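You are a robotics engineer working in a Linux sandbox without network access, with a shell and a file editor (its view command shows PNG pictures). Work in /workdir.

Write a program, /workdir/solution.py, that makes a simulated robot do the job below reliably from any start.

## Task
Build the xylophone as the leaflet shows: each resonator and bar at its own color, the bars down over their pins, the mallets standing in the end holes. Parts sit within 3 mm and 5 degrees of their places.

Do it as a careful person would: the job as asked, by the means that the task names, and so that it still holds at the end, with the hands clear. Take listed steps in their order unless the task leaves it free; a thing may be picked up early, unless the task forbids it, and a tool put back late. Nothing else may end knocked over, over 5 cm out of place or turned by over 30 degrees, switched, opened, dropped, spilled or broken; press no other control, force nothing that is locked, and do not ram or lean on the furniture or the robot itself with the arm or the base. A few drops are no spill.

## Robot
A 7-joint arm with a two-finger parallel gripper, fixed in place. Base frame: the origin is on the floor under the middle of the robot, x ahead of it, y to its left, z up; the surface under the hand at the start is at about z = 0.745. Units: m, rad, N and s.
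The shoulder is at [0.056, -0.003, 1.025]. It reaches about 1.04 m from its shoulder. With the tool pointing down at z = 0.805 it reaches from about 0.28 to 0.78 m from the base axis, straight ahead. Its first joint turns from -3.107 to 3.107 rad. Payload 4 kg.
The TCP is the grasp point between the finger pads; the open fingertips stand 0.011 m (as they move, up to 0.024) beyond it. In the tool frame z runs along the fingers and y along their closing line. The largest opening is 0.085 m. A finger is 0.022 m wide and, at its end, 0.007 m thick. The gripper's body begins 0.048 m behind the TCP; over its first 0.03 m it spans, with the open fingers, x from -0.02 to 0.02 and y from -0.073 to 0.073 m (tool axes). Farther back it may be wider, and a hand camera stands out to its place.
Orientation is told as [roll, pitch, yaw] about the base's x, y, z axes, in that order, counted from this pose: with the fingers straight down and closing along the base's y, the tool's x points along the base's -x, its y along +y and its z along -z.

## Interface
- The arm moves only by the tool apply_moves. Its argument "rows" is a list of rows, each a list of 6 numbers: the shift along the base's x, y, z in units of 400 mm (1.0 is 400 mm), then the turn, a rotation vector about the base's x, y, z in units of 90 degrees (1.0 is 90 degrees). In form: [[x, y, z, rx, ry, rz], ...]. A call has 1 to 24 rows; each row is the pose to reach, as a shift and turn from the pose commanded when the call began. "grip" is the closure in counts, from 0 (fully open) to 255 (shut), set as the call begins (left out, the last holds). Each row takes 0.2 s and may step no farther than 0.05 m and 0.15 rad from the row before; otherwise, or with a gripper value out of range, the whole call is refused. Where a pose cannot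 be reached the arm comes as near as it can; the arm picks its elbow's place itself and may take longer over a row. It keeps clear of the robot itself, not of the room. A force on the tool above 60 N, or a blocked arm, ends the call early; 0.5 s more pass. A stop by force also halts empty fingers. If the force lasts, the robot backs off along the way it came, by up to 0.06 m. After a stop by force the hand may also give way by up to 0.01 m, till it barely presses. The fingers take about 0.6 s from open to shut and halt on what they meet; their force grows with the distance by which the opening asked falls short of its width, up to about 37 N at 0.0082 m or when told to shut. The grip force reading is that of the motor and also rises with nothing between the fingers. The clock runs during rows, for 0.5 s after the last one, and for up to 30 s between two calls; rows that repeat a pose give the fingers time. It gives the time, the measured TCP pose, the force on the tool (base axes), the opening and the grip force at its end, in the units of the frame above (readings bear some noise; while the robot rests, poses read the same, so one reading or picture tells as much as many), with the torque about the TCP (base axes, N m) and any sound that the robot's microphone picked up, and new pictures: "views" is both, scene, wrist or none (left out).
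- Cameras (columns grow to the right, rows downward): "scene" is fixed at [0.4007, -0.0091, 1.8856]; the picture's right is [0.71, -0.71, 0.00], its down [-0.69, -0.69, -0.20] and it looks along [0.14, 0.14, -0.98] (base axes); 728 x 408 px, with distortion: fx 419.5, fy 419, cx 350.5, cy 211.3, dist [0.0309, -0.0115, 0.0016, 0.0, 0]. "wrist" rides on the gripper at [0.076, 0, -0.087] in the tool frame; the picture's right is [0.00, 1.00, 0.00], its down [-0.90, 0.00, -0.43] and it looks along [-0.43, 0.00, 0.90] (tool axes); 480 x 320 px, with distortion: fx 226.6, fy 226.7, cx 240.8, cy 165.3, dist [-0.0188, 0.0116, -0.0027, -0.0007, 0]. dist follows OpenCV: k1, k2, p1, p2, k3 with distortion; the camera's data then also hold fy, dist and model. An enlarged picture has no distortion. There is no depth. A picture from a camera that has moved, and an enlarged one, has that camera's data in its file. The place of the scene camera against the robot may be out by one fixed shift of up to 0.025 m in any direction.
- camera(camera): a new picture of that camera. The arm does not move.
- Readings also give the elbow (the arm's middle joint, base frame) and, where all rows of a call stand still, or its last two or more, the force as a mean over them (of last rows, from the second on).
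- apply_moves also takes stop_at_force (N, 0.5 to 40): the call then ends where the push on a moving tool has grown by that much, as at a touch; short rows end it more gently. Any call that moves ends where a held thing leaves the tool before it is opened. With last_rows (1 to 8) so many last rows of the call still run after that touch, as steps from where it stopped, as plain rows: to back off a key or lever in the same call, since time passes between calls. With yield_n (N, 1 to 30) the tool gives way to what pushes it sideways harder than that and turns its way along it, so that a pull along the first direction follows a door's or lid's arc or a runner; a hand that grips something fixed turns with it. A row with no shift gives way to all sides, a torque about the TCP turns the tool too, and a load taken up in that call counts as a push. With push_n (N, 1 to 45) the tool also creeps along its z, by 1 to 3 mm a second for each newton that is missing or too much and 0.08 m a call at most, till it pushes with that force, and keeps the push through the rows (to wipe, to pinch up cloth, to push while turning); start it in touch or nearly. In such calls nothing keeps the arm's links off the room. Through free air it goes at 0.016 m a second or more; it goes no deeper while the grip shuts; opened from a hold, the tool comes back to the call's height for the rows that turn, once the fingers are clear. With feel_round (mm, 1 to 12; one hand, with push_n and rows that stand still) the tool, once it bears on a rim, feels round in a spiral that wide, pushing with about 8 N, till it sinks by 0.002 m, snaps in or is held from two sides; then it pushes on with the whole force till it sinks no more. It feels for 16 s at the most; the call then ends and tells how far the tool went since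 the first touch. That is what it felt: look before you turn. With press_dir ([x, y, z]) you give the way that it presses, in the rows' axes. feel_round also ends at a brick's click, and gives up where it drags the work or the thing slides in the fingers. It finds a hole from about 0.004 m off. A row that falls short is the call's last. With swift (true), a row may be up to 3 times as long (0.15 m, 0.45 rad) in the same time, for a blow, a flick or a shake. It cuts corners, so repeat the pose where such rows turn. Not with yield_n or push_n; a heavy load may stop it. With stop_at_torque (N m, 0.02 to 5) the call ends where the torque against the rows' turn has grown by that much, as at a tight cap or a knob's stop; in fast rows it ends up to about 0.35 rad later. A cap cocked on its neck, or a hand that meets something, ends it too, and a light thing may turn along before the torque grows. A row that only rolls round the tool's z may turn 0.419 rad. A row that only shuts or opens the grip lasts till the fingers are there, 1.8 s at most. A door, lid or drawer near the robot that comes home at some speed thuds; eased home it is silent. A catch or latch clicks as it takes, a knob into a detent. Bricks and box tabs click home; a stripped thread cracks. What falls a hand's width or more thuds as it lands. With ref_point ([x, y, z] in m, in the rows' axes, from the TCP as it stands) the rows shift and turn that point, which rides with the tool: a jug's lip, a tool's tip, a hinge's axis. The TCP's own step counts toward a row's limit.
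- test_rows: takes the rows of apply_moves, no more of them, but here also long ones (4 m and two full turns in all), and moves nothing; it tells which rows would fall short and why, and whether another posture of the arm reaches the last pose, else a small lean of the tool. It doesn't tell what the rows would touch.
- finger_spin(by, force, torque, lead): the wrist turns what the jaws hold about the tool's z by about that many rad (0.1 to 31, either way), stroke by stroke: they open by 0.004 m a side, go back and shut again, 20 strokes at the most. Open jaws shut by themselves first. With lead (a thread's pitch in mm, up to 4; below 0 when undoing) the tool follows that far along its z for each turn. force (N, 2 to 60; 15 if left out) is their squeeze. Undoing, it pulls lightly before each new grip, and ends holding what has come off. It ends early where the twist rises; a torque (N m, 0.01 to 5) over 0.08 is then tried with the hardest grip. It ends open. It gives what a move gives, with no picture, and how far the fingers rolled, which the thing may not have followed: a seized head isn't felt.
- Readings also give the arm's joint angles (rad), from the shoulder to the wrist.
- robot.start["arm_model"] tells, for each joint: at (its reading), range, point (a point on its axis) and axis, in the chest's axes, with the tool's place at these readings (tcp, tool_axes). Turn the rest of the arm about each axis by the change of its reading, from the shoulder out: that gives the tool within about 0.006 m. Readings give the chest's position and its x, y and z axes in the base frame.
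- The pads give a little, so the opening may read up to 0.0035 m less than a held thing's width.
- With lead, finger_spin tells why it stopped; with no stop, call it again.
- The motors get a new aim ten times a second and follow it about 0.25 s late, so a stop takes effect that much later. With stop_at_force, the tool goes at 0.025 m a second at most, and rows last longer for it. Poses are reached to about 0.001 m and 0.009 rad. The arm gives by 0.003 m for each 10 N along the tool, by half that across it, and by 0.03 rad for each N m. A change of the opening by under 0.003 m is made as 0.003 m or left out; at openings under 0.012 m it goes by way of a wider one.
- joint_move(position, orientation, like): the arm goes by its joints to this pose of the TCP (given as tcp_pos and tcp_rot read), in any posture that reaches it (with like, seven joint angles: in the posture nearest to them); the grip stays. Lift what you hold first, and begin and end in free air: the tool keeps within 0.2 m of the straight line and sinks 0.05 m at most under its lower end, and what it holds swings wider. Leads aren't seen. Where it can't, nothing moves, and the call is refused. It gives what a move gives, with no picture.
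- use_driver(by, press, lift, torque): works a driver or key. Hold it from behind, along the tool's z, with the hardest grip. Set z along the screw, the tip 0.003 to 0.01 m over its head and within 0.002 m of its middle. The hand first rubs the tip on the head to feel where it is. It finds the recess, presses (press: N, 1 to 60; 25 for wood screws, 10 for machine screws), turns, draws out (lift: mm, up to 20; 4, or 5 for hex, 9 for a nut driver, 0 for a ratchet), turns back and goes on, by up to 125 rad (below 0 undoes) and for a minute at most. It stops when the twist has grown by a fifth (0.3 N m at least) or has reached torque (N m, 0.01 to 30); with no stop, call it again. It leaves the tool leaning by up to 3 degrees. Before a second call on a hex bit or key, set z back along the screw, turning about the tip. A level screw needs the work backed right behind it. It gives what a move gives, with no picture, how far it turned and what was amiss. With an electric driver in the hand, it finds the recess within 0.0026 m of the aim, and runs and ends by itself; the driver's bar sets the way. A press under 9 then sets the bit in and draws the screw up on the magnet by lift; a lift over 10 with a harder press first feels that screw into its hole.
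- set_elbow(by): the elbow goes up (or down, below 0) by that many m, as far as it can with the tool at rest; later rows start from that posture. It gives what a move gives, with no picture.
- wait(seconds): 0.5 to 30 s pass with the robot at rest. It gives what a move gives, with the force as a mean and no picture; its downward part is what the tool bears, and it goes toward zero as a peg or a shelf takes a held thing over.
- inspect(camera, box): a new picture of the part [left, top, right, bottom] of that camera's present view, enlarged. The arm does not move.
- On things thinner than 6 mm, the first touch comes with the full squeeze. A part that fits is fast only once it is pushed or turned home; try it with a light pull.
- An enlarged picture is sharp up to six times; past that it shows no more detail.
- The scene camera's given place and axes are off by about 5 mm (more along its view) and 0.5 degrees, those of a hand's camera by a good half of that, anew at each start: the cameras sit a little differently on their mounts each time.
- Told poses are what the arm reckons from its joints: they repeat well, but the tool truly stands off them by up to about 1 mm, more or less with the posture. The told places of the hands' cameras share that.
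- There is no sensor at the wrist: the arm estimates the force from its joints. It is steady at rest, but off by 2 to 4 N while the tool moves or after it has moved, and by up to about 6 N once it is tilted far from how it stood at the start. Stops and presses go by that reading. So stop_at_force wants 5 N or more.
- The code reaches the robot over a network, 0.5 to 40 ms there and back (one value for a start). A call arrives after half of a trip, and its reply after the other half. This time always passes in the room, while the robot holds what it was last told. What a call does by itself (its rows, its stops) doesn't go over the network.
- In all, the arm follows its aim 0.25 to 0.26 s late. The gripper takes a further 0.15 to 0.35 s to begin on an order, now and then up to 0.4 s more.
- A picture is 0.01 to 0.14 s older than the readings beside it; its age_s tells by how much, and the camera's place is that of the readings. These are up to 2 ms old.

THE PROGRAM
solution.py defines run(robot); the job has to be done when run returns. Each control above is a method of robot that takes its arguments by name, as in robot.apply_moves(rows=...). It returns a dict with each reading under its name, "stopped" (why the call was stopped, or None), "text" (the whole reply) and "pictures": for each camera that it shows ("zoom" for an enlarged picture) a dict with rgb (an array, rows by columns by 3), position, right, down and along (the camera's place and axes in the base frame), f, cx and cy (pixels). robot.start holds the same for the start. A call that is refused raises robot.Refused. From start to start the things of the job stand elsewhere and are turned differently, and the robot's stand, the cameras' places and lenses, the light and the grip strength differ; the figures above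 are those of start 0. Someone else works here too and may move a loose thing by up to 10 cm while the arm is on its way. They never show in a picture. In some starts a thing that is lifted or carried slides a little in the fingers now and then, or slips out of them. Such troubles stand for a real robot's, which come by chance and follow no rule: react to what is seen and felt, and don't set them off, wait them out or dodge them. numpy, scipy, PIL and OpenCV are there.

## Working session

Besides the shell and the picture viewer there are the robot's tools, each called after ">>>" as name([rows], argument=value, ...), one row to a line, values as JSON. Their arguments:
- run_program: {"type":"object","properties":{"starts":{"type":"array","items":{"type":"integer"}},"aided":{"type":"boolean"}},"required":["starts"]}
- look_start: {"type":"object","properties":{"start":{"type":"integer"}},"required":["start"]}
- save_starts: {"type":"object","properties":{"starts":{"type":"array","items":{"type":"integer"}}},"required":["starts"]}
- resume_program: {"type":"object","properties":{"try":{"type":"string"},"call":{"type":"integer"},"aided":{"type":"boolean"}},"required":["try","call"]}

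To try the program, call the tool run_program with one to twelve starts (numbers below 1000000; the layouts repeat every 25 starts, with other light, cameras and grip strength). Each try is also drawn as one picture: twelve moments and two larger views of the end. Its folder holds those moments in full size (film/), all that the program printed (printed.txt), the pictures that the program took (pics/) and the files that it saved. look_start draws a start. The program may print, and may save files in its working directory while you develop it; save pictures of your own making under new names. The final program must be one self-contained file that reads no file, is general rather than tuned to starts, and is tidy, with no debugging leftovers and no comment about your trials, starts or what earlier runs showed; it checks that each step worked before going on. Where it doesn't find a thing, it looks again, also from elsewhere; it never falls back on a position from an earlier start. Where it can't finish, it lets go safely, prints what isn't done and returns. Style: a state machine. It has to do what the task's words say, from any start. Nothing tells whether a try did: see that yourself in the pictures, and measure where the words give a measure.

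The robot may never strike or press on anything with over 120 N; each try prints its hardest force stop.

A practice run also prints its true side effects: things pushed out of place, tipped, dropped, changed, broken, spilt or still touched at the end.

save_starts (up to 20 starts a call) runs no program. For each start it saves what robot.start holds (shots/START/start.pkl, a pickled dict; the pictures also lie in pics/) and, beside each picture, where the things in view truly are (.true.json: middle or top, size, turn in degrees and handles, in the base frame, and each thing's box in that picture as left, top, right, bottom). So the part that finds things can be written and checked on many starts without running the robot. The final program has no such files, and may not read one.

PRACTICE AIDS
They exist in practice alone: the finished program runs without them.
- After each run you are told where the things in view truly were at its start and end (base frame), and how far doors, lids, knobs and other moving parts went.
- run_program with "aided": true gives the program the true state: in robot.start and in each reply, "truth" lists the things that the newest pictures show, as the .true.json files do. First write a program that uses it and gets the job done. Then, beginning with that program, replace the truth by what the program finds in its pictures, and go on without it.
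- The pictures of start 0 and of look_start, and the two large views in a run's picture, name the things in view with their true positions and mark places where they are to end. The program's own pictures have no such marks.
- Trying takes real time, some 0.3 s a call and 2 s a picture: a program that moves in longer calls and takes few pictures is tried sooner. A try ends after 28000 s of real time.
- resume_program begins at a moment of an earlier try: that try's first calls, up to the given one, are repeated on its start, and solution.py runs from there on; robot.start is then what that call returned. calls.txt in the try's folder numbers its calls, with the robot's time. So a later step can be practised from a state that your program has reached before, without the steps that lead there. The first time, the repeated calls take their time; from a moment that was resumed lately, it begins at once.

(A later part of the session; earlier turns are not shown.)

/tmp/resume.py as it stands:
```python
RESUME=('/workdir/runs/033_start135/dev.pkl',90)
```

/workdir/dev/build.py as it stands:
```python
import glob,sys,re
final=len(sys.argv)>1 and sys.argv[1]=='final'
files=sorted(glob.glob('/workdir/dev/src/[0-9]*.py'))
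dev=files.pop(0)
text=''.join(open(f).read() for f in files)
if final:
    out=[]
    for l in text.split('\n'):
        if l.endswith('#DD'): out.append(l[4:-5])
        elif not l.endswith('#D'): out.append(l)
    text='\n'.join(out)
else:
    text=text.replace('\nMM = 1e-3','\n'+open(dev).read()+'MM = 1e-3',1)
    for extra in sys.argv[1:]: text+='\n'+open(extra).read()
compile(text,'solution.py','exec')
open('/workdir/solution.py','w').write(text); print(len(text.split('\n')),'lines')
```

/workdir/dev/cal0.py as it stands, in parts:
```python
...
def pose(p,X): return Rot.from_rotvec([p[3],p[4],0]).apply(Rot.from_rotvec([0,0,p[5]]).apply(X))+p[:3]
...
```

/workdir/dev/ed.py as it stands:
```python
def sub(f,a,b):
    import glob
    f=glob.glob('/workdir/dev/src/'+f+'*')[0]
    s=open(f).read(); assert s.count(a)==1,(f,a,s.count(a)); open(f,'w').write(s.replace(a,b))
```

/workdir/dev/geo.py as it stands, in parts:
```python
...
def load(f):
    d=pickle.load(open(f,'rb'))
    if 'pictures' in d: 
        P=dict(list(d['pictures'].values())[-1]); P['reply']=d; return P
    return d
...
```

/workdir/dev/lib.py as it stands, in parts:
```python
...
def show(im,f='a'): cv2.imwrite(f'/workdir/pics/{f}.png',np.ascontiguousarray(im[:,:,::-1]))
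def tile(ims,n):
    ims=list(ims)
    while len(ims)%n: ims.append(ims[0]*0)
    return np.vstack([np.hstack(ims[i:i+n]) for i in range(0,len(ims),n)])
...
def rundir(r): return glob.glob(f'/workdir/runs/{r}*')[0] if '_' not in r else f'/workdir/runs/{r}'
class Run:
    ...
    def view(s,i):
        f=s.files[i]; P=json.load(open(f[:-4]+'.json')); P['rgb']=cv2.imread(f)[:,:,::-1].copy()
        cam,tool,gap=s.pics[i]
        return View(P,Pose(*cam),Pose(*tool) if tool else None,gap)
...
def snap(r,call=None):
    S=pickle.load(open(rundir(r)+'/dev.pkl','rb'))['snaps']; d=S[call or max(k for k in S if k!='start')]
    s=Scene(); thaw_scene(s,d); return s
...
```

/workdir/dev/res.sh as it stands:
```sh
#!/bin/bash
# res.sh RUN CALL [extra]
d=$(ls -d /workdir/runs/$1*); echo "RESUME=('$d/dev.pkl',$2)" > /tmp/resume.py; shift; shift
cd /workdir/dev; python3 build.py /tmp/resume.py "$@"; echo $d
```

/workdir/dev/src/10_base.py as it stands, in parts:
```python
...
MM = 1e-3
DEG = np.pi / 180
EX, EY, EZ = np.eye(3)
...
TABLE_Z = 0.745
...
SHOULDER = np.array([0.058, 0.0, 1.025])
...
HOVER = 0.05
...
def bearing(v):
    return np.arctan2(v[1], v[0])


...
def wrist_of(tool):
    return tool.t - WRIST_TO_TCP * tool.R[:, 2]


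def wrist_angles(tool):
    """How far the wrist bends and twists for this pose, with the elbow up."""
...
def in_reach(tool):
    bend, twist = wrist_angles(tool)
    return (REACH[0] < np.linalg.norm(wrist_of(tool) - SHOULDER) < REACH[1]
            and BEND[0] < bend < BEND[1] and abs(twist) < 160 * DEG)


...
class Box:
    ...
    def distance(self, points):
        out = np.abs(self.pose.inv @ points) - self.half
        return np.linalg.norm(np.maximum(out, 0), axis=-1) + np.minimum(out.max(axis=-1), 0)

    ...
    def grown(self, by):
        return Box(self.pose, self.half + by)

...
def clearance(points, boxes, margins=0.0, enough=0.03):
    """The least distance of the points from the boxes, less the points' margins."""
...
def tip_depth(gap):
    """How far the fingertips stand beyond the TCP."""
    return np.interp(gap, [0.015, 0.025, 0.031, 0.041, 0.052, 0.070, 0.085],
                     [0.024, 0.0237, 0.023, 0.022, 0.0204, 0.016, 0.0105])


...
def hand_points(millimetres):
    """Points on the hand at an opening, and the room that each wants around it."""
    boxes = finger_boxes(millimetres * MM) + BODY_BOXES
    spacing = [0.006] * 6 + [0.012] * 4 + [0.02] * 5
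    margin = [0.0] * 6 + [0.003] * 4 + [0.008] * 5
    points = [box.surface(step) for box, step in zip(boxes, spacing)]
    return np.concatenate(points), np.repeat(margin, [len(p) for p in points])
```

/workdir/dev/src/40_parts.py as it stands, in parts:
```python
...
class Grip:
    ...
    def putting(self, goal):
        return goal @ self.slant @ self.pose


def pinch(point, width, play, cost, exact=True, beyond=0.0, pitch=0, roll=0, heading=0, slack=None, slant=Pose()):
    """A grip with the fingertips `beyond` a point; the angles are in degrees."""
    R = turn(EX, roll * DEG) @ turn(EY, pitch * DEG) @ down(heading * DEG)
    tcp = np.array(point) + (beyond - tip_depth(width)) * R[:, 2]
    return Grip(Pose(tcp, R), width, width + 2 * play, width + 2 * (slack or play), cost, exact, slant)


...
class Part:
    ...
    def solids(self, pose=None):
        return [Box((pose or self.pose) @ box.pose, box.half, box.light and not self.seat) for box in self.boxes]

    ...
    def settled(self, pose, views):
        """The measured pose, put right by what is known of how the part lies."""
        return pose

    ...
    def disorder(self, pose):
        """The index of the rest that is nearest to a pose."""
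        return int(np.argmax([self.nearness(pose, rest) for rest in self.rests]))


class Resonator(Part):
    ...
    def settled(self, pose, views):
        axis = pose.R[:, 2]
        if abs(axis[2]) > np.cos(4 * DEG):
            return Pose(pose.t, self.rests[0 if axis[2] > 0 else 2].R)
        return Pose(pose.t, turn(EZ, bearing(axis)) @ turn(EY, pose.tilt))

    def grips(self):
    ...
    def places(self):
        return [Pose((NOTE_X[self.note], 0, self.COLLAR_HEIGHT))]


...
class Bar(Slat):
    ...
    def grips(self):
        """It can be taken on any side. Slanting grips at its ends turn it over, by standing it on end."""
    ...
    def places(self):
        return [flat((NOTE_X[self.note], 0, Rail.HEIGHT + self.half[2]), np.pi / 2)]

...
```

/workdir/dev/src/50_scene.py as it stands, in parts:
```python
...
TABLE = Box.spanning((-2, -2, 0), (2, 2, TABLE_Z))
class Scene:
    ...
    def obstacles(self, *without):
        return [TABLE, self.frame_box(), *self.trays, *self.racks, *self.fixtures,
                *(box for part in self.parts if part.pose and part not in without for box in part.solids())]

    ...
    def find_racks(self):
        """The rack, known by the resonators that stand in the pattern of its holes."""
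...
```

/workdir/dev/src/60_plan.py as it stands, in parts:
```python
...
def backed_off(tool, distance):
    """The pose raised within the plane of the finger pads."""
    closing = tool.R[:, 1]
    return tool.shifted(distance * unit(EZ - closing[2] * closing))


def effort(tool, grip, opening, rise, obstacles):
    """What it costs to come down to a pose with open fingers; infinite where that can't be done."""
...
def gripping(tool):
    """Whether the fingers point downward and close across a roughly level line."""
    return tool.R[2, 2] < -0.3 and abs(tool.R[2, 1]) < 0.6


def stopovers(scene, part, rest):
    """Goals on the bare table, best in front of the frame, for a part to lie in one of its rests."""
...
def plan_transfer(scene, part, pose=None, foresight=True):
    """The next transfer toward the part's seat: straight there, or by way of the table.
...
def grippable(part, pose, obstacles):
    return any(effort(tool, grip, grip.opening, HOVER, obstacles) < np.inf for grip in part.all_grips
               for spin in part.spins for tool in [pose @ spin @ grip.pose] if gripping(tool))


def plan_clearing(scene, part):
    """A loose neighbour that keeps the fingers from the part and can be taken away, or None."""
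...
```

View /workdir/pics/a.png

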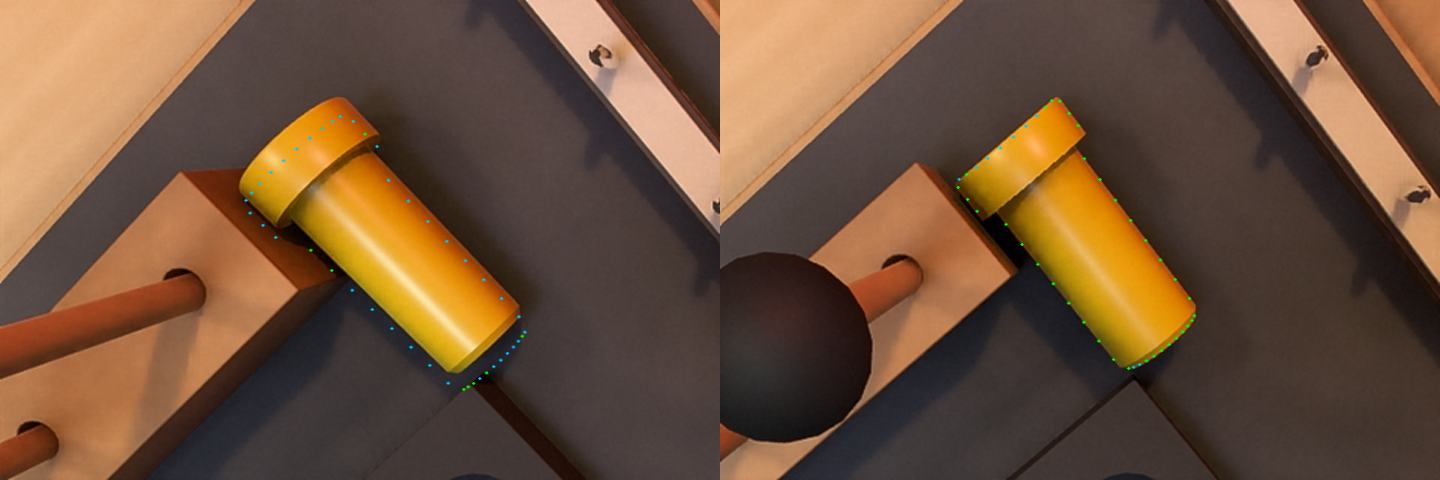

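```bash
cd /workdir/dev; Q=1 python3 - <<'EOF'
from lib import *
np.set_printoptions(precision=3)
s=snap('034_start135',106)
s.racks=snap('033_start135',[k for k in pickle.load(open(rundir('033_start135')+'/dev.pkl','rb'))['snaps'] if k!='start'][1]).find_racks()
p=[p for p in s.parts if p.name=='yellow resonator'][0]
obst=s.obstacles(p)
print(grippable(p,p.pose,obst), p in s.step, p.disorder(p.pose))
g=list(p.grips())[39]
for sp in p.spins:
    t=p.pose@sp@g.pose
    if gripping(t): print(effort(t,g,g.opening,HOVER,obst), t.R[:,2], wrist_angles(t))
print([len(stopovers(s,p,r)) for r in p.rests])
pts,m=hand_points(round(g.opening/MM)); pts=pts+(tip_depth(g.width)-tip_depth(g.opening))*EZ
for sp in p.spins:
    t=p.pose@sp@g.pose
    if gripping(t): print([round(clearance(backed_off(t,h)@pts,obst,m,enough=.015)*1e3,1) for h in (0,.025,.05)])
EOF
```

```text
True True 1
inf [ 0.375 -0.454 -0.808] (np.float64(0.203051994698034), np.float64(2.897856432562981))
inf [ 0.365 -0.219 -0.905] (np.float64(0.4734722797372796), np.float64(-2.236834021495195))
1.4294306201475278 [ 0.347  0.031 -0.938] (np.float64(0.9059808943803651), np.float64(-2.0866946764523426))
inf [ 0.321  0.281 -0.905] (np.float64(1.4410210131376018), np.float64(-2.1559914832577887))
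inf [ 0.289  0.513 -0.808] (np.float64(1.8071623408789144), np.float64(-2.257871952145727))
[116, 85, 108]
[np.float64(-9.6), np.float64(-6.0), np.float64(6.6)]
[np.float64(-1.4), np.float64(7.0), np.float64(15.0)]
[np.float64(3.5), np.float64(8.3), np.float64(15.0)]
[np.float64(-1.4), np.float64(10.1), np.float64(15.0)]
[np.float64(-6.2), np.float64(-1.1), np.float64(15.0)]
```

```bash
cd /workdir/dev; python3 - <<'EOF'
from ed import sub
sub('40','''        for side in (-1, 1):
            yield pinch(-0.006 * EZ, collar, 0.005, 2, pitch=15 * side)
''','''        for heading in (0, 180):
            yield pinch(-0.006 * EZ, collar, 0.005, 2, True, 0, -15, 0, heading)
''')
sub('40','''                yield pinch(-depth * EZ, body, play * MM, cost + (7 - low) + (pitch - 90) / 28, False, beyond, pitch * side)
''','''                yield pinch(-depth * EZ, body, play * MM, cost + (7 - low) + (pitch - 90) / 28, False, beyond,
                            -pitch, 0, heading)
''')
sub('40','0.006, cost, False, 0.0085, pitch * side)','0.006, cost, False, 0.0085, -pitch, 0, heading)')
sub('40','beyond, -90, 0, 90 * side)','beyond, -90, 0, heading - 90)')
sub('40','2, False, 0.007, pitch * side)','2, False, 0.007, -pitch, 0, heading)')
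EOF
Q=1 python3 - <<'EOF'
from lib import *
np.set_printoptions(precision=3)
for c in (106,118):
    s=snap('034_start135',c)
    s.racks=snap('033_start135',[k for k in pickle.load(open(rundir('033_start135')+'/dev.pkl','rb'))['snaps'] if k!='start'][1]).find_racks()
    p=[p for p in s.parts if p.name=='yellow resonator'][0]
    t=time.time(); tr=plan_transfer(s,p); print('transfer',tr and (tr.cost,tr.goal.t,tr.goal.tilt),time.time()-t)
EOF
cat cover.py; timeout 500 python3 cover.py reson 40
```

```text
transfer None 2.947385311126709
transfer None 2.8114500045776367
from lib import *
kind=sys.argv[1]; rng=np.random.default_rng(1); ok=tot=0; T=0; fails=[]
for r in ['032_start132','032_start131','032_start120','032_start117','032_start118','028_start101','028_start108','031_start112']:
    S=pickle.load(open(rundir(r)+'/dev.pkl','rb'))['snaps']
    ks=[k for k in S if k!='start' and S[k]['state']=='LOCATE' and kind in Scene().parts[S[k]['part']].name]
    for k in rng.choice(ks,int(sys.argv[2])) if ks else []:
        s=snap(r,k); part=s.parts[S[k]['part']]; obst=s.obstacles(part)
        for _ in range(200):
            a=rng.uniform(); xy=(part.pose.t*(1-a)+a*(s.frame@part.places()[0]).t)[:2]+rng.normal(0,.05,2)
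            z=TRAY_Z if any(b.distance(np.r_[xy,.75])<0 for b in s.trays) else TABLE_Z
            p=flat([*xy,z],rng.uniform(0,6.28))@part.rests[1 if kind=='reson' else 0]
            body=np.concatenate([b.surface(.01) for b in part.solids(p)])
            if clearance(body+3e-3*EZ,obst[1:])>.002 and s.bare[cKDTree(s.bare[:,:2]).query(xy)[1],2]+(z>.75)>0: break
        else: continue
        part.pose=part.settled(p,[]); t0=time.time(); t=plan_transfer(s,part); T=max(T,time.time()-t0); tot+=1; ok+=t is not None
        if t is None:
            take=any(effort(t,g,g.opening,HOVER,obst)<np.inf for g in part.grips() for sp in part.spins for t in [part.pose@sp@g.pose] if gripping(t))
            fails.append((r[-3:],part.name[:4],(s.frame.inv@p).t[:2].round(2).tolist(),round(clearance(body,[o for o in obst[1:] if o.bounds[1][2]>.76])*1e3),take))
print(kind,ok,'of',tot,'slowest %.1f'%T); print(*fails,sep='\n')
```

```bash
cd /workdir/dev; sed -n '/def grips/,/def places/p' src/40_parts.py | head -32; Q=1 python3 - <<'EOF'
from lib import *
np.set_printoptions(precision=3)
s=snap('034_start135',106)
s.racks=snap('033_start135',[k for k in pickle.load(open(rundir('033_start135')+'/dev.pkl','rb'))['snaps'] if k!='start'][1]).find_racks()
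p=[p for p in s.parts if p.name=='yellow resonator'][0]
obst=s.obstacles(p)
for i,g in enumerate(p.grips()):
    for sp in p.spins:
        t=p.pose@sp@g.pose
        if gripping(t) and effort(t,g,g.opening,HOVER,obst)<np.inf:
            g2=replace(g, release=max(g.release, min(g.width + 0.014, 0.085)))
            goals=stopovers(s,p,p.rests[1])
            e=[(gripping(g2.putting(goal)),effort(g2.putting(goal),g2,g2.release,HOVER/2,obst)) for c,goal,_ in goals]
            print(i,g.cost,sum(a for a,b in e),sum(b<np.inf for a,b in e))
            pts,m=hand_points(round(g2.release/MM)); pts=pts+(tip_depth(g.width)-tip_depth(g2.release))*EZ
            print(clearance(g2.putting(goals[0][1])@pts,[TABLE],m))
EOF
```

```text
    def grips(self):
        collar, body = 2 * self.COLLAR, 2 * self.BODY
        yield pinch(-0.0085 * EZ, collar, 0.006, 0)
        yield pinch(-0.0085 * EZ, collar, 0.003, 1)
        yield pinch(self.tip + 0.015 * EZ, body, 0.007, 1, False, pitch=180)
        for heading in (0, 180):
            yield pinch(-0.006 * EZ, collar, 0.005, 2, True, 0, -15, 0, heading)
            for (depth, cost), pitch, (play, low) in product(
                    ((max(self.height / 2, 0.023), 1), (self.height - 0.011, 2)), (90, 104, 118, 132), ((7, 7), (3, 4))):
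                beyond = min(low * MM, (low + 3 - 11 * abs(np.cos(pitch * DEG))) * MM / np.sin(pitch * DEG))
                yield pinch(-depth * EZ, body, play * MM, cost + (7 - low) + (pitch - 90) / 28, False, beyond,
                            -pitch, 0, heading)
            for pitch, cost in ((55, 2.5), (45, 3), (65, 3)):
                yield pinch(-0.005 * EZ, collar, 0.006, cost, False, 0.0085, -pitch, 0, heading)
            for beyond, cost in ((0.006, 4), (0.001, 5)):
                yield pinch(self.tip / 2, self.height, min(0.005, (0.084 - self.height) / 2), cost, False,
                            beyond, -90, 0, heading - 90)
            for pitch in (125, 135):
                yield pinch(self.tip + 0.011 * EZ, body, 0.007, 2, False, 0.007, -pitch, 0, heading)

    def places(self):
    def grips(self):
        """It can be taken on any side. Slanting grips at its ends turn it over, by standing it on end."""
        places = [(offset, abs(offset) / 0.015, abs(offset) < 0.03) for offset in (0, -0.025, 0.025, -0.048, 0.048)]
        for roll in ROLLS:
            long, wide, high = half = np.abs(self.half @ roll.R)
            slanting = [pinch((end * (long - 0.025), 0, 2 * MM - high + 0.011 * np.sin(pitch * DEG)), 2 * wide,
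                              play * MM, 6 - play / 4 + (pitch != 45), False, 0, end * pitch, 0, heading)
                        for end, heading, pitch, play in product((-1, 1), (0, 180), (45, 32, 58), (8, 3))]
            for grip in [*self.slat_grips(Box(Pose(), half), places, (0, 180)), *slanting]:
                yield replace(grip, pose=roll @ grip.pose, slant=roll @ grip.slant @ roll.inv,
                              exact=grip.exact and roll is ROLLS[0])
38 2.5 85 3
0.006556492021734472
39 5.5 85 6
0.009467379200562509
```

```bash
cd /workdir/dev; Q=1 python3 - <<'EOF'
from lib import *
np.set_printoptions(precision=3)
s=snap('034_start135',106)
p=[p for p in s.parts if p.name=='yellow resonator'][0]
obst=s.obstacles(p)
print(s.frame.t,s.frame.yaw/DEG)
g=list(p.grips())[39]; g2=replace(g, release=max(g.release, min(g.width + 0.014, 0.085)))
last=None
for c,goal,_ in stopovers(s,p,p.rests[1]):
    t=g2.putting(goal); e=effort(t,g2,g2.release,HOVER/2,obst)
    print(round(c,1),goal.t[:2],round(bearing(goal.R[:,2])/DEG),in_reach(t),np.round(np.array(wrist_angles(t))/DEG),round(np.linalg.norm(wrist_of(t)-SHOULDER),3),round(e,1), e<np.inf and plan_transfer(s,p,p.settled(goal,[]),False) is not None) if last is None or np.linalg.norm(goal.t-last)>.05 or e<np.inf else 0
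    last=goal.t
import matplotlib
EOF
```

```text
[ 0.623 -0.101  0.83 ] -90.07364467807676
2.7 [ 0.504 -0.092] -90 True [37. 65.] 0.451 inf False
2.7 [ 0.519 -0.088] -60 True [24. 87.] 0.4 4.3 False
2.7 [ 0.519 -0.033] 60 True [ 31. -76.] 0.426 4.2 False
2.7 [ 0.488 -0.088] -120 True [48. 45.] 0.5 inf False
2.7 [ 0.503 -0.172] -90 True [35. 74.] 0.451 inf False
2.7 [ 0.519 -0.168] -60 True [22. 99.] 0.403 4.6 False
2.7 [ 0.519 -0.113] 60 True [ 37. -71.] 0.459 4.1 False
2.7 [ 0.488 -0.168] -120 True [47. 53.] 0.502 inf False
6.6 [ 0.763 -0.142] -90 True [77. 87.] 0.708 0.8 False
6.8 [ 0.773 -0.212] -90 False [81. 94.] 0.722 inf False
7.0 [ 0.764 -0.062] -90 True [79. 81.] 0.711 0.7 False
7.0 [0.764 0.001] 90 True [ 84. -78.] 0.72 inf False
7.3 [ 0.763 -0.282] -90 False [ 80. 100.] 0.723 inf False
7.6 [0.754 0.008] -90 True [81. 76.] 0.712 inf False
7.6 [0.77  0.066] 60 True [  57. -108.] 0.65 inf False
8.2 [ 0.833 -0.253] -90 False [92. 99.] 0.787 inf False
8.3 [ 0.793 -0.352] -90 False [ 90. 107.] 0.77 inf FalseTraceback (most recent call last):
  File "<stdin>", line 13, in <module>
ModuleNotFoundError: No module named 'matplotlib'
```

```bash
cd /workdir/dev; Q=1 python3 - <<'EOF'
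from lib import *
ims=[]
for r,c in (('034_start135',106),('033_start139',None),('033_start149',None),('032_start117',None)):
    s=snap(r,c)
    n=int(round(.62/.002))*2//5+1
    B=s.bare.reshape(-1,n,3)
    im=np.uint8(np.clip(B[::-1,:,2]/.1,0,1)*255); im=np.dstack([im,im,im]); im[(B[::-1,:,2]>.045)]=im[(B[::-1,:,2]>.045)]*(0,1,0); im[B[::-1,:,2]==0]=(60,0,0)
    im=cv2.resize(im,None,fx=6,fy=6,interpolation=cv2.INTER_NEAREST)
    ims.append(im[:480,:750]); 
    R=Run(r if r[:3]!='034' else '033_start135'); ims.append(cv2.resize(R.view(0).rgb,(750,480)))
show(cv2.resize(tile(ims,2),None,fx=.8,fy=.8))
EOF
```

```text
(no output)
```

View /workdir/pics/a.png

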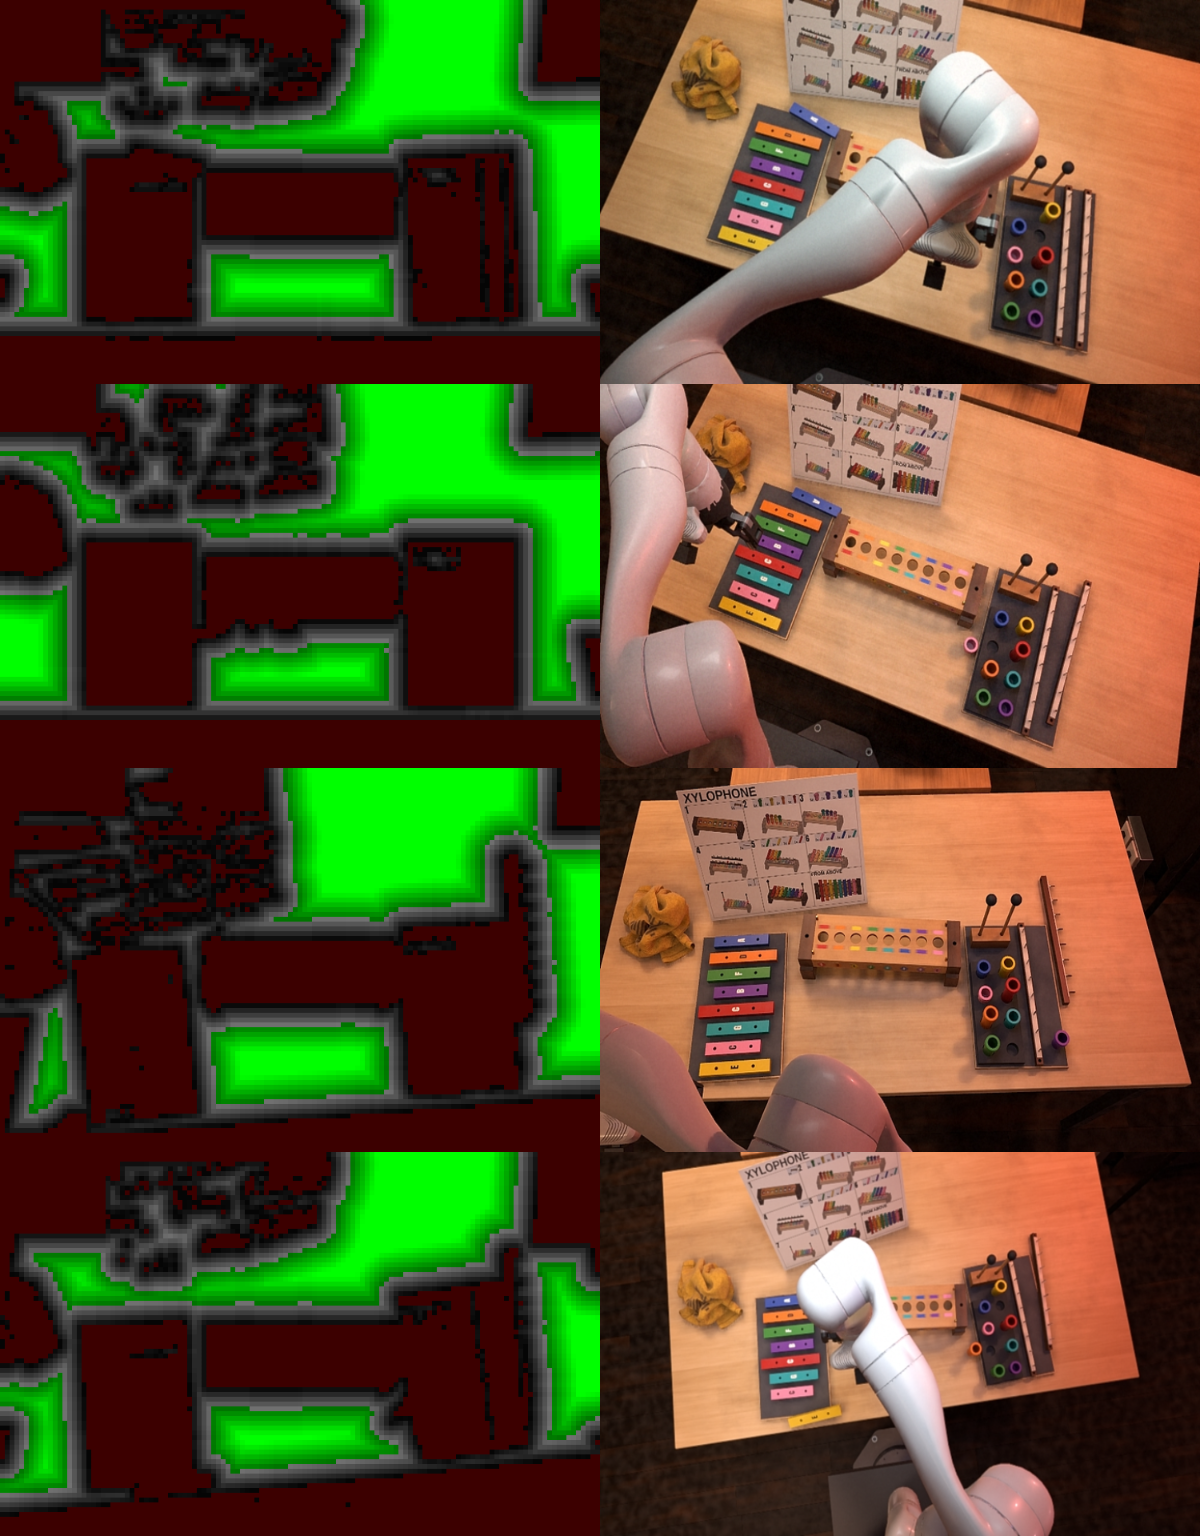

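```bash
cd /workdir/dev; python3 - <<'EOF'
from ed import sub
sub('60','''    """Goals on the bare table, best in front of the frame, for a part to lie in one of its rests."""
    spots = scene.bare[scene.bare[:, 2] > 0.045]
    wish = scene.frame @ np.array([0, -0.18, 0])
    costs = np.linalg.norm(spots[:, :2] - wish[:2], axis=1) / 0.05 + np.maximum(0.08 - spots[:, 2], 0) / 0.02
    others = scene.obstacles(part)[1:]
    chosen = []
    for index in np.argsort(costs):
        if len(chosen) < 16 and all(np.linalg.norm(spots[index, :2] - spots[other, :2]) > 0.07 for other in chosen):
            chosen.append(index)
''','''    """Goals on the bare table for a part to lie in one of its rests.

    The room in front of the frame is kept for the parts that are due; others stay near their places.
    """
    wish, others = scene.frame @ np.array([0, -0.18, 0]), scene.obstacles(part)[1:]
    if part not in scene.step:
        wish = part.pose.t
        others += [box.grown(0.04) for other in scene.step if other.pose for box in other.solids()]
    spots = scene.bare[(scene.bare[:, 2] > 0.035) & (np.hypot(*(scene.bare - SHOULDER).T[:2]) < 0.82)]
    ground = spots * (1, 1, 0) + TABLE_Z * EZ
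    spots = spots[np.min([box.distance(ground) for box in others], axis=0) > 0.035]
    costs = np.linalg.norm(spots[:, :2] - wish[:2], axis=1) / 0.05 + np.maximum(0.08 - spots[:, 2], 0) / 0.02
    chosen = []
    for index in np.argsort(costs):
        if len(chosen) < 20 and all(np.linalg.norm(spots[index, :2] - spots[other, :2]) > 0.06 for other in chosen):
            chosen.append(index)
''')
EOF
Q=1 python3 - <<'EOF'
from lib import *
np.set_printoptions(precision=3)
s=snap('033_start135',90)
s.racks=snap('033_start135',[k for k in pickle.load(open(rundir('033_start135')+'/dev.pkl','rb'))['snaps'] if k!='start'][1]).find_racks()
p=[p for p in s.parts if p.name=='yellow resonator'][0]
print(p.pose.t,p.lost)
t=time.time(); tr=plan_transfer(s,p); print('transfer',tr and (tr.cost,tr.goal.t,tr.goal.tilt),time.time()-t)
o=plan_clearing(s,p); print(o.name,o.pose.t); tr=plan_transfer(s,o); print(tr.cost,tr.goal.t,tr.goal.yaw/DEG,time.time()-t)
o.pose=tr.goal
for i in range(3):
    tr=plan_transfer(s,p); print('transfer',tr and (tr.cost,tr.goal.t,tr.goal.tilt),time.time()-t)
    if tr: p.pose=p.settled(tr.goal,[])
EOF
timeout 400 python3 cover.py reson 6
```

```text
[ 0.691 -0.447  0.772] False
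transfer None 0.7011284828186035
pin rail [ 0.557 -0.478  0.77 ]
8.875212630257296 [ 0.553 -0.631  0.761] 179.92635532192324 2.1725265979766846
transfer (np.float64(4.266795270279198), array([ 0.428, -0.073,  0.761]), np.float64(1.5707963267948966)) 3.6494815349578857
transfer (np.float64(5.065818267027057), array([ 0.444, -0.1  ,  0.808]), np.float64(1.4901161193847656e-08)) 4.049136400222778
transfer (np.float64(0.6642653004495284), array([ 0.624, -0.041,  0.841]), np.float64(0.0015135976337784152)) 4.088423252105713
reson 45 of 48 slowest 6.3
('117', 'red ', [0.08, -0.1], 7, False)
('108', 'red ', [0.2, -0.14], 3, False)
('108', 'red ', [0.21, -0.06], 3, False)
```

```bash
cd /workdir/dev; ./res.sh 033_start139 339; Q=1 python3 - <<'EOF'
from lib import *
S=pickle.load(open(rundir('033_start139')+'/dev.pkl','rb'))['snaps']; print(S[339]['state'])
S=pickle.load(open(rundir('034_start135')+'/dev.pkl','rb'))['snaps']; print(S[417]['state'])
EOF
```

```text
2316 lines
/workdir/runs/033_start139
SEARCH
LOCATE
```

>>> resume_program(try="033_start139", call=339)

```text
start 139: the program ran to its end; ended at 868 s after 173 calls; force stops 0; side effects: none; picture: runs/035_start139/film.png
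truly, at the start (base frame, m): xylophone frame middle [0.575, -0.1, 0.793], turned -90.0 degrees; red resonator middle [0.486, -0.413, 0.795], turned -90.0 degrees; red xylophone bar middle [0.484, 0.239, 0.761], turned 0.0 degrees; orange resonator middle [0.428, -0.357, 0.791], turned -90.0 degrees; orange xylophone bar middle [0.61, 0.231, 0.761], turned 0.0 degrees; yellow resonator middle [0.544, -0.413, 0.787], turned -90.0 degrees; yellow xylophone bar middle [0.358, 0.231, 0.761], turned 0.0 degrees; green resonator middle [0.37, -0.357, 0.785], turned -90.0 degrees; green xylophone bar middle [0.568, 0.239, 0.761], turned 0.0 degrees; teal resonator middle [0.428, -0.413, 0.781], turned -90.0 degrees; teal xylophone bar middle [0.442, 0.231, 0.761], turned 0.0 degrees; blue resonator middle [0.544, -0.357, 0.778], turned -90.0 degrees; blue xylophone bar middle [0.665, 0.18, 0.761], turned 175.0 degrees; purple resonator middle [0.37, -0.413, 0.776], turned -90.0 degrees; purple xylophone bar middle [0.526, 0.231, 0.761], turned 0.0 degrees; pink resonator middle [0.47, -0.305, 0.764], turned 6.0 degrees
truly, at the end (base frame, m): xylophone frame middle [0.575, -0.1, 0.793], turned -90.0 degrees; red resonator middle [0.575, 0.04, 0.801], turned -45.0 degrees; red xylophone bar middle [0.575, 0.039, 0.853], turned -89.0 degrees; orange xylophone bar middle [0.575, 0.0, 0.853], turned -90.0 degrees; yellow resonator middle [0.575, -0.04, 0.809], turned -105.0 degrees; yellow xylophone bar middle [0.574, -0.04, 0.853], turned -90.0 degrees; green resonator middle [0.576, -0.08, 0.811], turned -105.0 degrees; green xylophone bar middle [0.576, -0.08, 0.853], turned -90.0 degrees; teal resonator middle [0.575, -0.12, 0.815], turned -100.0 degrees; teal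 xylophone bar middle [0.575, -0.12, 0.853], turned -90.0 degrees; blue resonator middle [0.575, -0.161, 0.818], turned 0.0 degrees; blue xylophone bar middle [0.575, -0.16, 0.853], turned -90.0 degrees; purple resonator middle [0.575, -0.201, 0.82], turned -90.0 degrees; purple xylophone bar middle [0.575, -0.2, 0.853], turned -90.0 degrees; pink resonator middle [0.575, -0.24, 0.821], turned -84.0 degrees; pink xylophone bar middle [0.575, -0.24, 0.853], turned -89.0 degrees
The xylophone is built.
```

```bash
cd /workdir/dev; head -70 /workdir/runs/035_start139/log.txt | cut -c1-190; python3 q.py 035
```

```text
576 #339 SEARCH teal bar
  search teal bar 0.92 153 0.92 <476.0 124.3 768.0 y111.2 t87.7>
582 #345 CHOOSE teal bar
582 #345 LOCATE teal bar
  elbow -0.51 [-0.0, 0.2, -0.5, 1.6, 0.1, 1.4, 0.6] [-0.0, -0.2, -0.3]
  aside 0.98 64 <0.1 -0.2 0.2 y0.5 t0.7>
  plan 6.20 <12.0 -15.3 0.0 y-150.0 t90.0> <395.2 -100.3 818.5 y-180.0 t90.0> tool <469.3 132.6 834.5 y-70.7 t156.8> -70.01
  above 0.95 1.00 50 <0.0 0.7 0.3 y-0.7 t0.3> <475.8 124.4 767.3 y111.2 t93.2>
602 #350 PICK teal bar
  gripped 12.70 36.00 [-0.3, 0.1, 0.0] [1.4, -0.2, 0.1]
608 #353 SET_DOWN teal bar
  held 0.92 37 [0.8, 0.2, 0.5] [0.1, 0.2, -0.0]
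  stop stopped in row 11: the force on the tool changed by as much as was asked; the commanded pose now lies on the row's line, as far along as the tool got [0.8, -1.8, -1.1] [-0.2, 0.1, 8.1
  set down <0.0 0.2 -0.1 y0.0 t0.3> [0.8, -1.8, -1.1]
624 #360 LOCATE teal bar
  aside 1.00 71 <-1.2 1.4 0.0 y0.1 t0.1>
  plan 9.26 <68.5 0.0 17.3 y180.0 t122.0> <385.2 -160.3 751.5 y-90.0 t0.0> tool <412.7 -101.6 937.0 y-0.3 t148.0> -0.31
  above 0.99 0.99 77 <-0.4 -0.3 0.0 y0.1 t0.3> <395.4 -101.1 818.1 y-18.3 t90.2>
632 #365 PICK teal bar
  gripped 25.90 42.60 [-0.3, -0.0, -0.1] [1.0, -1.9, 0.5]
639 #368 SET_DOWN teal bar
  held 0.95 73 [0.3, 0.0, -0.2] [0.1, -0.5, -0.3]
  stop stopped in row 11: the force on the tool changed by as much as was asked; the commanded pose now lies on the row's line, as far along as the tool got [0.9, 0.7, 3.4] [-0.1, -0.0, 9.0]
  set down <0.2 0.1 1.1 y-0.1 t0.0> [0.9, 0.7, 3.4]
652 #375 LOCATE teal bar
  elbow -0.69 [-1.2, 1.2, -0.4, 1.3, -0.2, 1.6, 2.5] [-3.2, 5.8, -2.7]
  aside 0.96 85 <0.4 -0.2 -1.3 y0.3 t0.6>
  plan 3.15 <0.0 0.0 24.4 y0.0 t180.0> seat tool <384.6 -161.2 826.9 y-89.8 t180.0> -89.76
  above 0.96 0.97 68 <-0.5 0.0 -1.2 y-0.3 t0.1> <384.6 -160.7 751.4 y-90.0 t0.1>
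665 #381 PICK teal bar
  gripped 25.90 35.90 [-0.3, 0.3, 0.0] [0.5, -0.5, 0.6]
671 #384 MOUNT teal bar
  frame 0.94 166 <-0.1 0.4 -0.2 y0.0 t0.0>
  held 0.93 66 [0.3, 0.1, 0.1] [0.1, -0.2, -0.1]
  frame 0.96 137 <-0.2 -0.1 -0.0 y-0.0 t0.0>
  held 0.96 67 [-0.1, -0.0, 2.9] [0.1, 0.8, -0.1]
    line [0.0, 0.1, 2.9] [-1.3, 6.3, -3.4]
    line [-1.0, 0.3, -0.1] [1.1, 3.4, 0.6]
    line [0.9, 0.0, 0.1] [1.1, 3.4, 0.6]
    line [-0.5, -0.3, 0.1] [1.1, 3.4, 0.6]
  lowered [0.6, 0.2, 2.7] [1.1, 3.4, 0.6] [1.2, 0.0, 0.3] 25.90
687 #394 CHECK teal bar
  frame 0.94 115 <0.4 -0.0 0.3 y-0.0 t0.0>
  check 0.95 66 <0.2 0.6 0.2 y0.0 t0.2>
687 #395 CHOOSE teal bar
687 #395 LOCATE blue bar
  aside 0.98 85 <0.1 0.7 -1.6 y0.2 t0.7>
  plan 3.82 <0.0 0.0 24.4 y0.0 t180.0> seat tool <665.1 179.4 835.9 y-94.3 t180.0> -94.30
  above 0.99 0.63 68 <-0.3 0.1 -0.1 y-0.2 t0.0> <665.2 179.8 761.4 y-94.5 t0.0>
692 #399 PICK blue bar
  gripped 25.90 43.30 [0.1, -0.1, 0.2] [0.6, 0.2, -0.7]
  stop stopped in row 6: the held thing left the tool; the commanded pose is now the measured one [0.6, 1.0, -1.0] [0.5, 0.0, 0.2] 
SETBACK blue bar the arm was stopped on its way
699 #402 RECOVER blue bar
704 #406 REVIEW blue bar
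  elbow 0.80 [0.4, 0.9, 0.4, 1.0, -0.3, 1.3, -1.8] [0.4, -0.5, -0.3]
  frame 0.95 82 <-0.1 -0.0 0.1 y-0.0 t0.0>
  frame 0.97 189 <-0.3 0.1 -0.1 y0.0 t0.0>
711 #411 SEARCH blue bar
  search blue bar 0.91 212 0.91 <663.3 181.4 761.2 y86.0 t4.7>
719 #417 CHOOSE blue bar
719 #417 LOCATE blue bar
  aside 0.99 85 <0.1 1.1 -1.1 y0.3 t5.0>
  plan 3.81 <0.0 0.0 24.4 y0.0 t180.0> seat tool <663.9 181.0 835.6 y-93.8 t180.0> -93.78
  above 0.98 0.93 68 <-0.4 -0.3 0.2 y-0.3 t0.1> <663.6 181.4 761.4 y-94.0 t0.1>
727 #422 PICK blue bar
  gripped 25.90 42.80 [0.1, -0.1, -0.1] [1.1, 0.4, 1.6]
733 #425 MOUNT blue bar
  frame 0.95 135 <0.1 0.0 -0.1 y-0.0 t0.0>
  held 0.97 66 [-0.1, 0.1, 0.9] [0.1, -0.2, -0.0]
== 035_start139 The xylophone is built.
     search teal bar 0.92 153 0.92 <476.0 124.3 768.0 y111.2 t87.7>
   608s #353 SET_ teal bar
   639s #368 SET_ teal bar
   #384 MOUN teal bar | held 0.96 67 [-0.1, -0.0, 2.9] [0.1, 0.8, -0.1]
   #399 PICK blue bar | stop topped in row 6: the held thing left the tool; the commanded pose i [0.6, 1.0, -1.0] [0.5, 0.0, 0.2] 
   #399 PICK blue bar | SETBACK blue bar the arm was stopped on its way
     search blue bar 0.91 212 0.91 <663.3 181.4 761.2 y86.0 t4.7>
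   #479 MOUN mall | held 0.97 70 [-0.4, 0.2, 0.9] [3.4, 1.1, 0.7]
   low: aside 0.9 (#488) above 0.53 (#472) held 0.83 (#459) frame 0.78 (#487) check 0.94 (#451) m#487 2.8 (6mm) m#504 1.4 (4mm)
```

View /workdir/runs/035_start139/film.png

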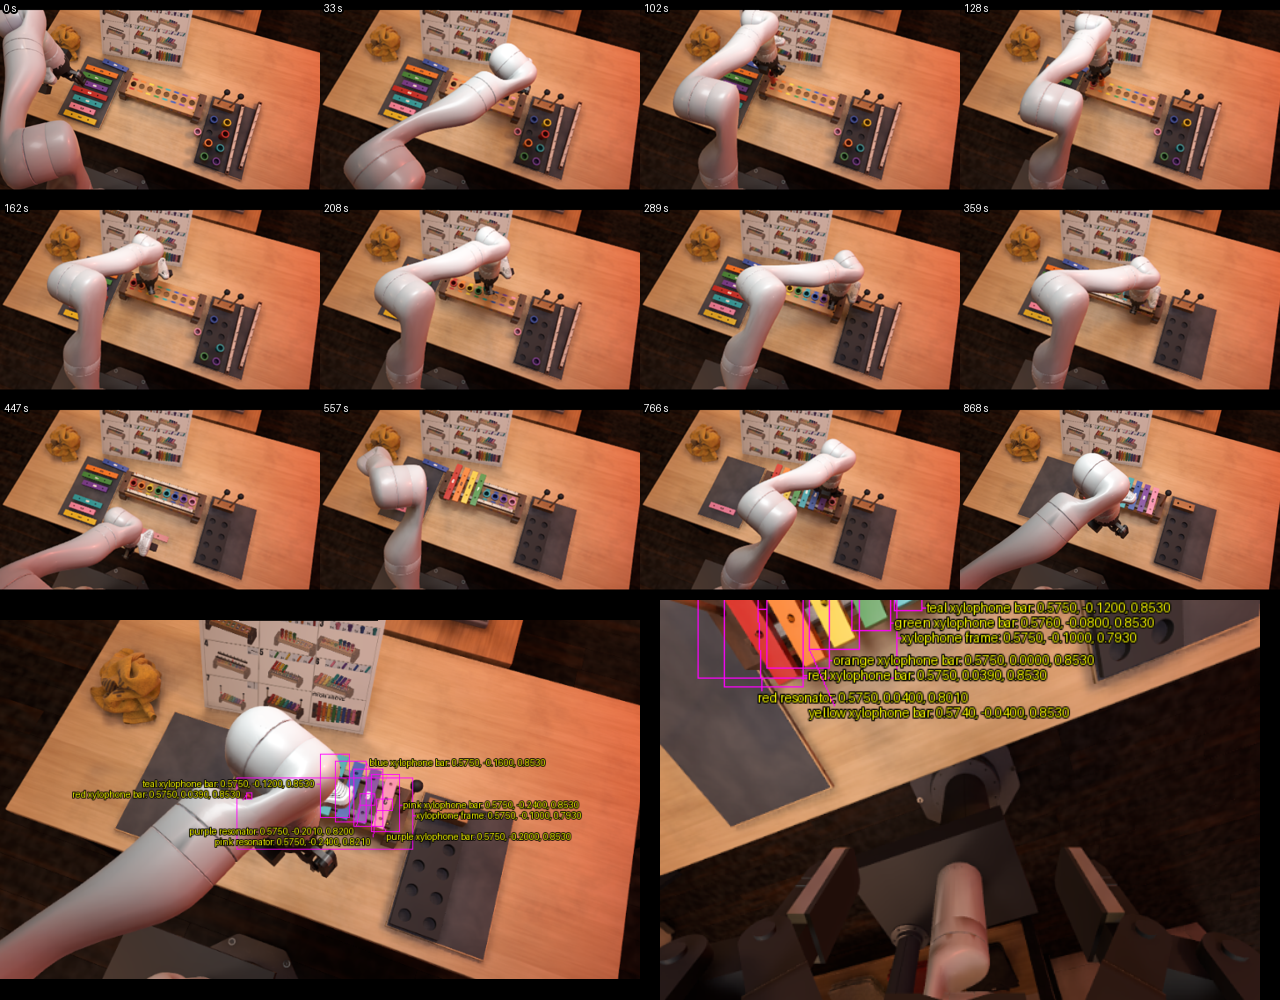

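```bash
cd /workdir/dev; ./res.sh 034_start135 417
```

```text
2316 lines
/workdir/runs/034_start135
```

>>> resume_program(try="034_start135", call=417)

```text
start 135: the program ran to its end; ended at 1134 s after 172 calls; force stops 0; side effects: none; picture: runs/036_start135/film.png
truly, at the start (base frame, m): xylophone frame middle [0.625, -0.1, 0.793], turned -90.0 degrees; red resonator middle [0.537, -0.419, 0.795], turned -87.0 degrees; red xylophone bar middle [0.534, 0.239, 0.761], turned 0.0 degrees; orange resonator middle [0.476, -0.366, 0.791], turned -87.0 degrees; orange xylophone bar middle [0.66, 0.231, 0.761], turned 0.0 degrees; yellow resonator middle [0.638, -0.425, 0.787], turned -179.0 degrees; yellow xylophone bar middle [0.408, 0.231, 0.761], turned 0.0 degrees; green resonator middle [0.418, -0.37, 0.785], turned -87.0 degrees; green xylophone bar middle [0.618, 0.239, 0.761], turned 0.0 degrees; teal resonator middle [0.479, -0.422, 0.781], turned -87.0 degrees; teal xylophone bar middle [0.492, 0.231, 0.761], turned 0.0 degrees; blue resonator middle [0.592, -0.36, 0.778], turned -87.0 degrees; blue xylophone bar middle [0.715, 0.18, 0.761], turned -14.0 degrees; purple resonator middle [0.421, -0.426, 0.776], turned -87.0 degrees; purple xylophone bar middle [0.576, 0.231, 0.761], turned 0.0 degrees; pink resonator middle [0.534, -0.363, 0.774], turned -87.0 degrees
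truly, at the end (base frame, m): xylophone frame middle [0.625, -0.1, 0.793], turned -90.0 degrees; red xylophone bar middle [0.626, 0.039, 0.853], turned -91.0 degrees; orange xylophone bar middle [0.624, -0.001, 0.853], turned -90.0 degrees; yellow resonator middle [0.604, -0.459, 0.769], turned 94.0 degrees; yellow xylophone bar middle [0.624, -0.041, 0.853], turned -90.0 degrees; green resonator middle [0.625, -0.081, 0.811], turned -51.0 degrees; green xylophone bar middle [0.625, -0.081, 0.853], turned -90.0 degrees; teal resonator middle [0.625, -0.12, 0.815], turned -98.0 degrees; teal xylophone bar middle [0.625, -0.121, 0.853], turned -90.0 degrees; blue resonator middle [0.625, -0.161, 0.818], turned -25.0 degrees; blue xylophone bar middle [0.626, -0.161, 0.853], turned -90.0 degrees; purple resonator middle [0.625, -0.201, 0.82], turned -97.0 degrees; purple xylophone bar middle [0.625, -0.201, 0.853], turned -90.0 degrees; pink resonator middle [0.625, -0.241, 0.821], turned -162.0 degrees; pink xylophone bar middle [0.625, -0.241, 0.853], turned -90.0 degrees; pin rail middle [0.583, -0.1, 0.848], turned 90.0 degrees
The xylophone is built.
```

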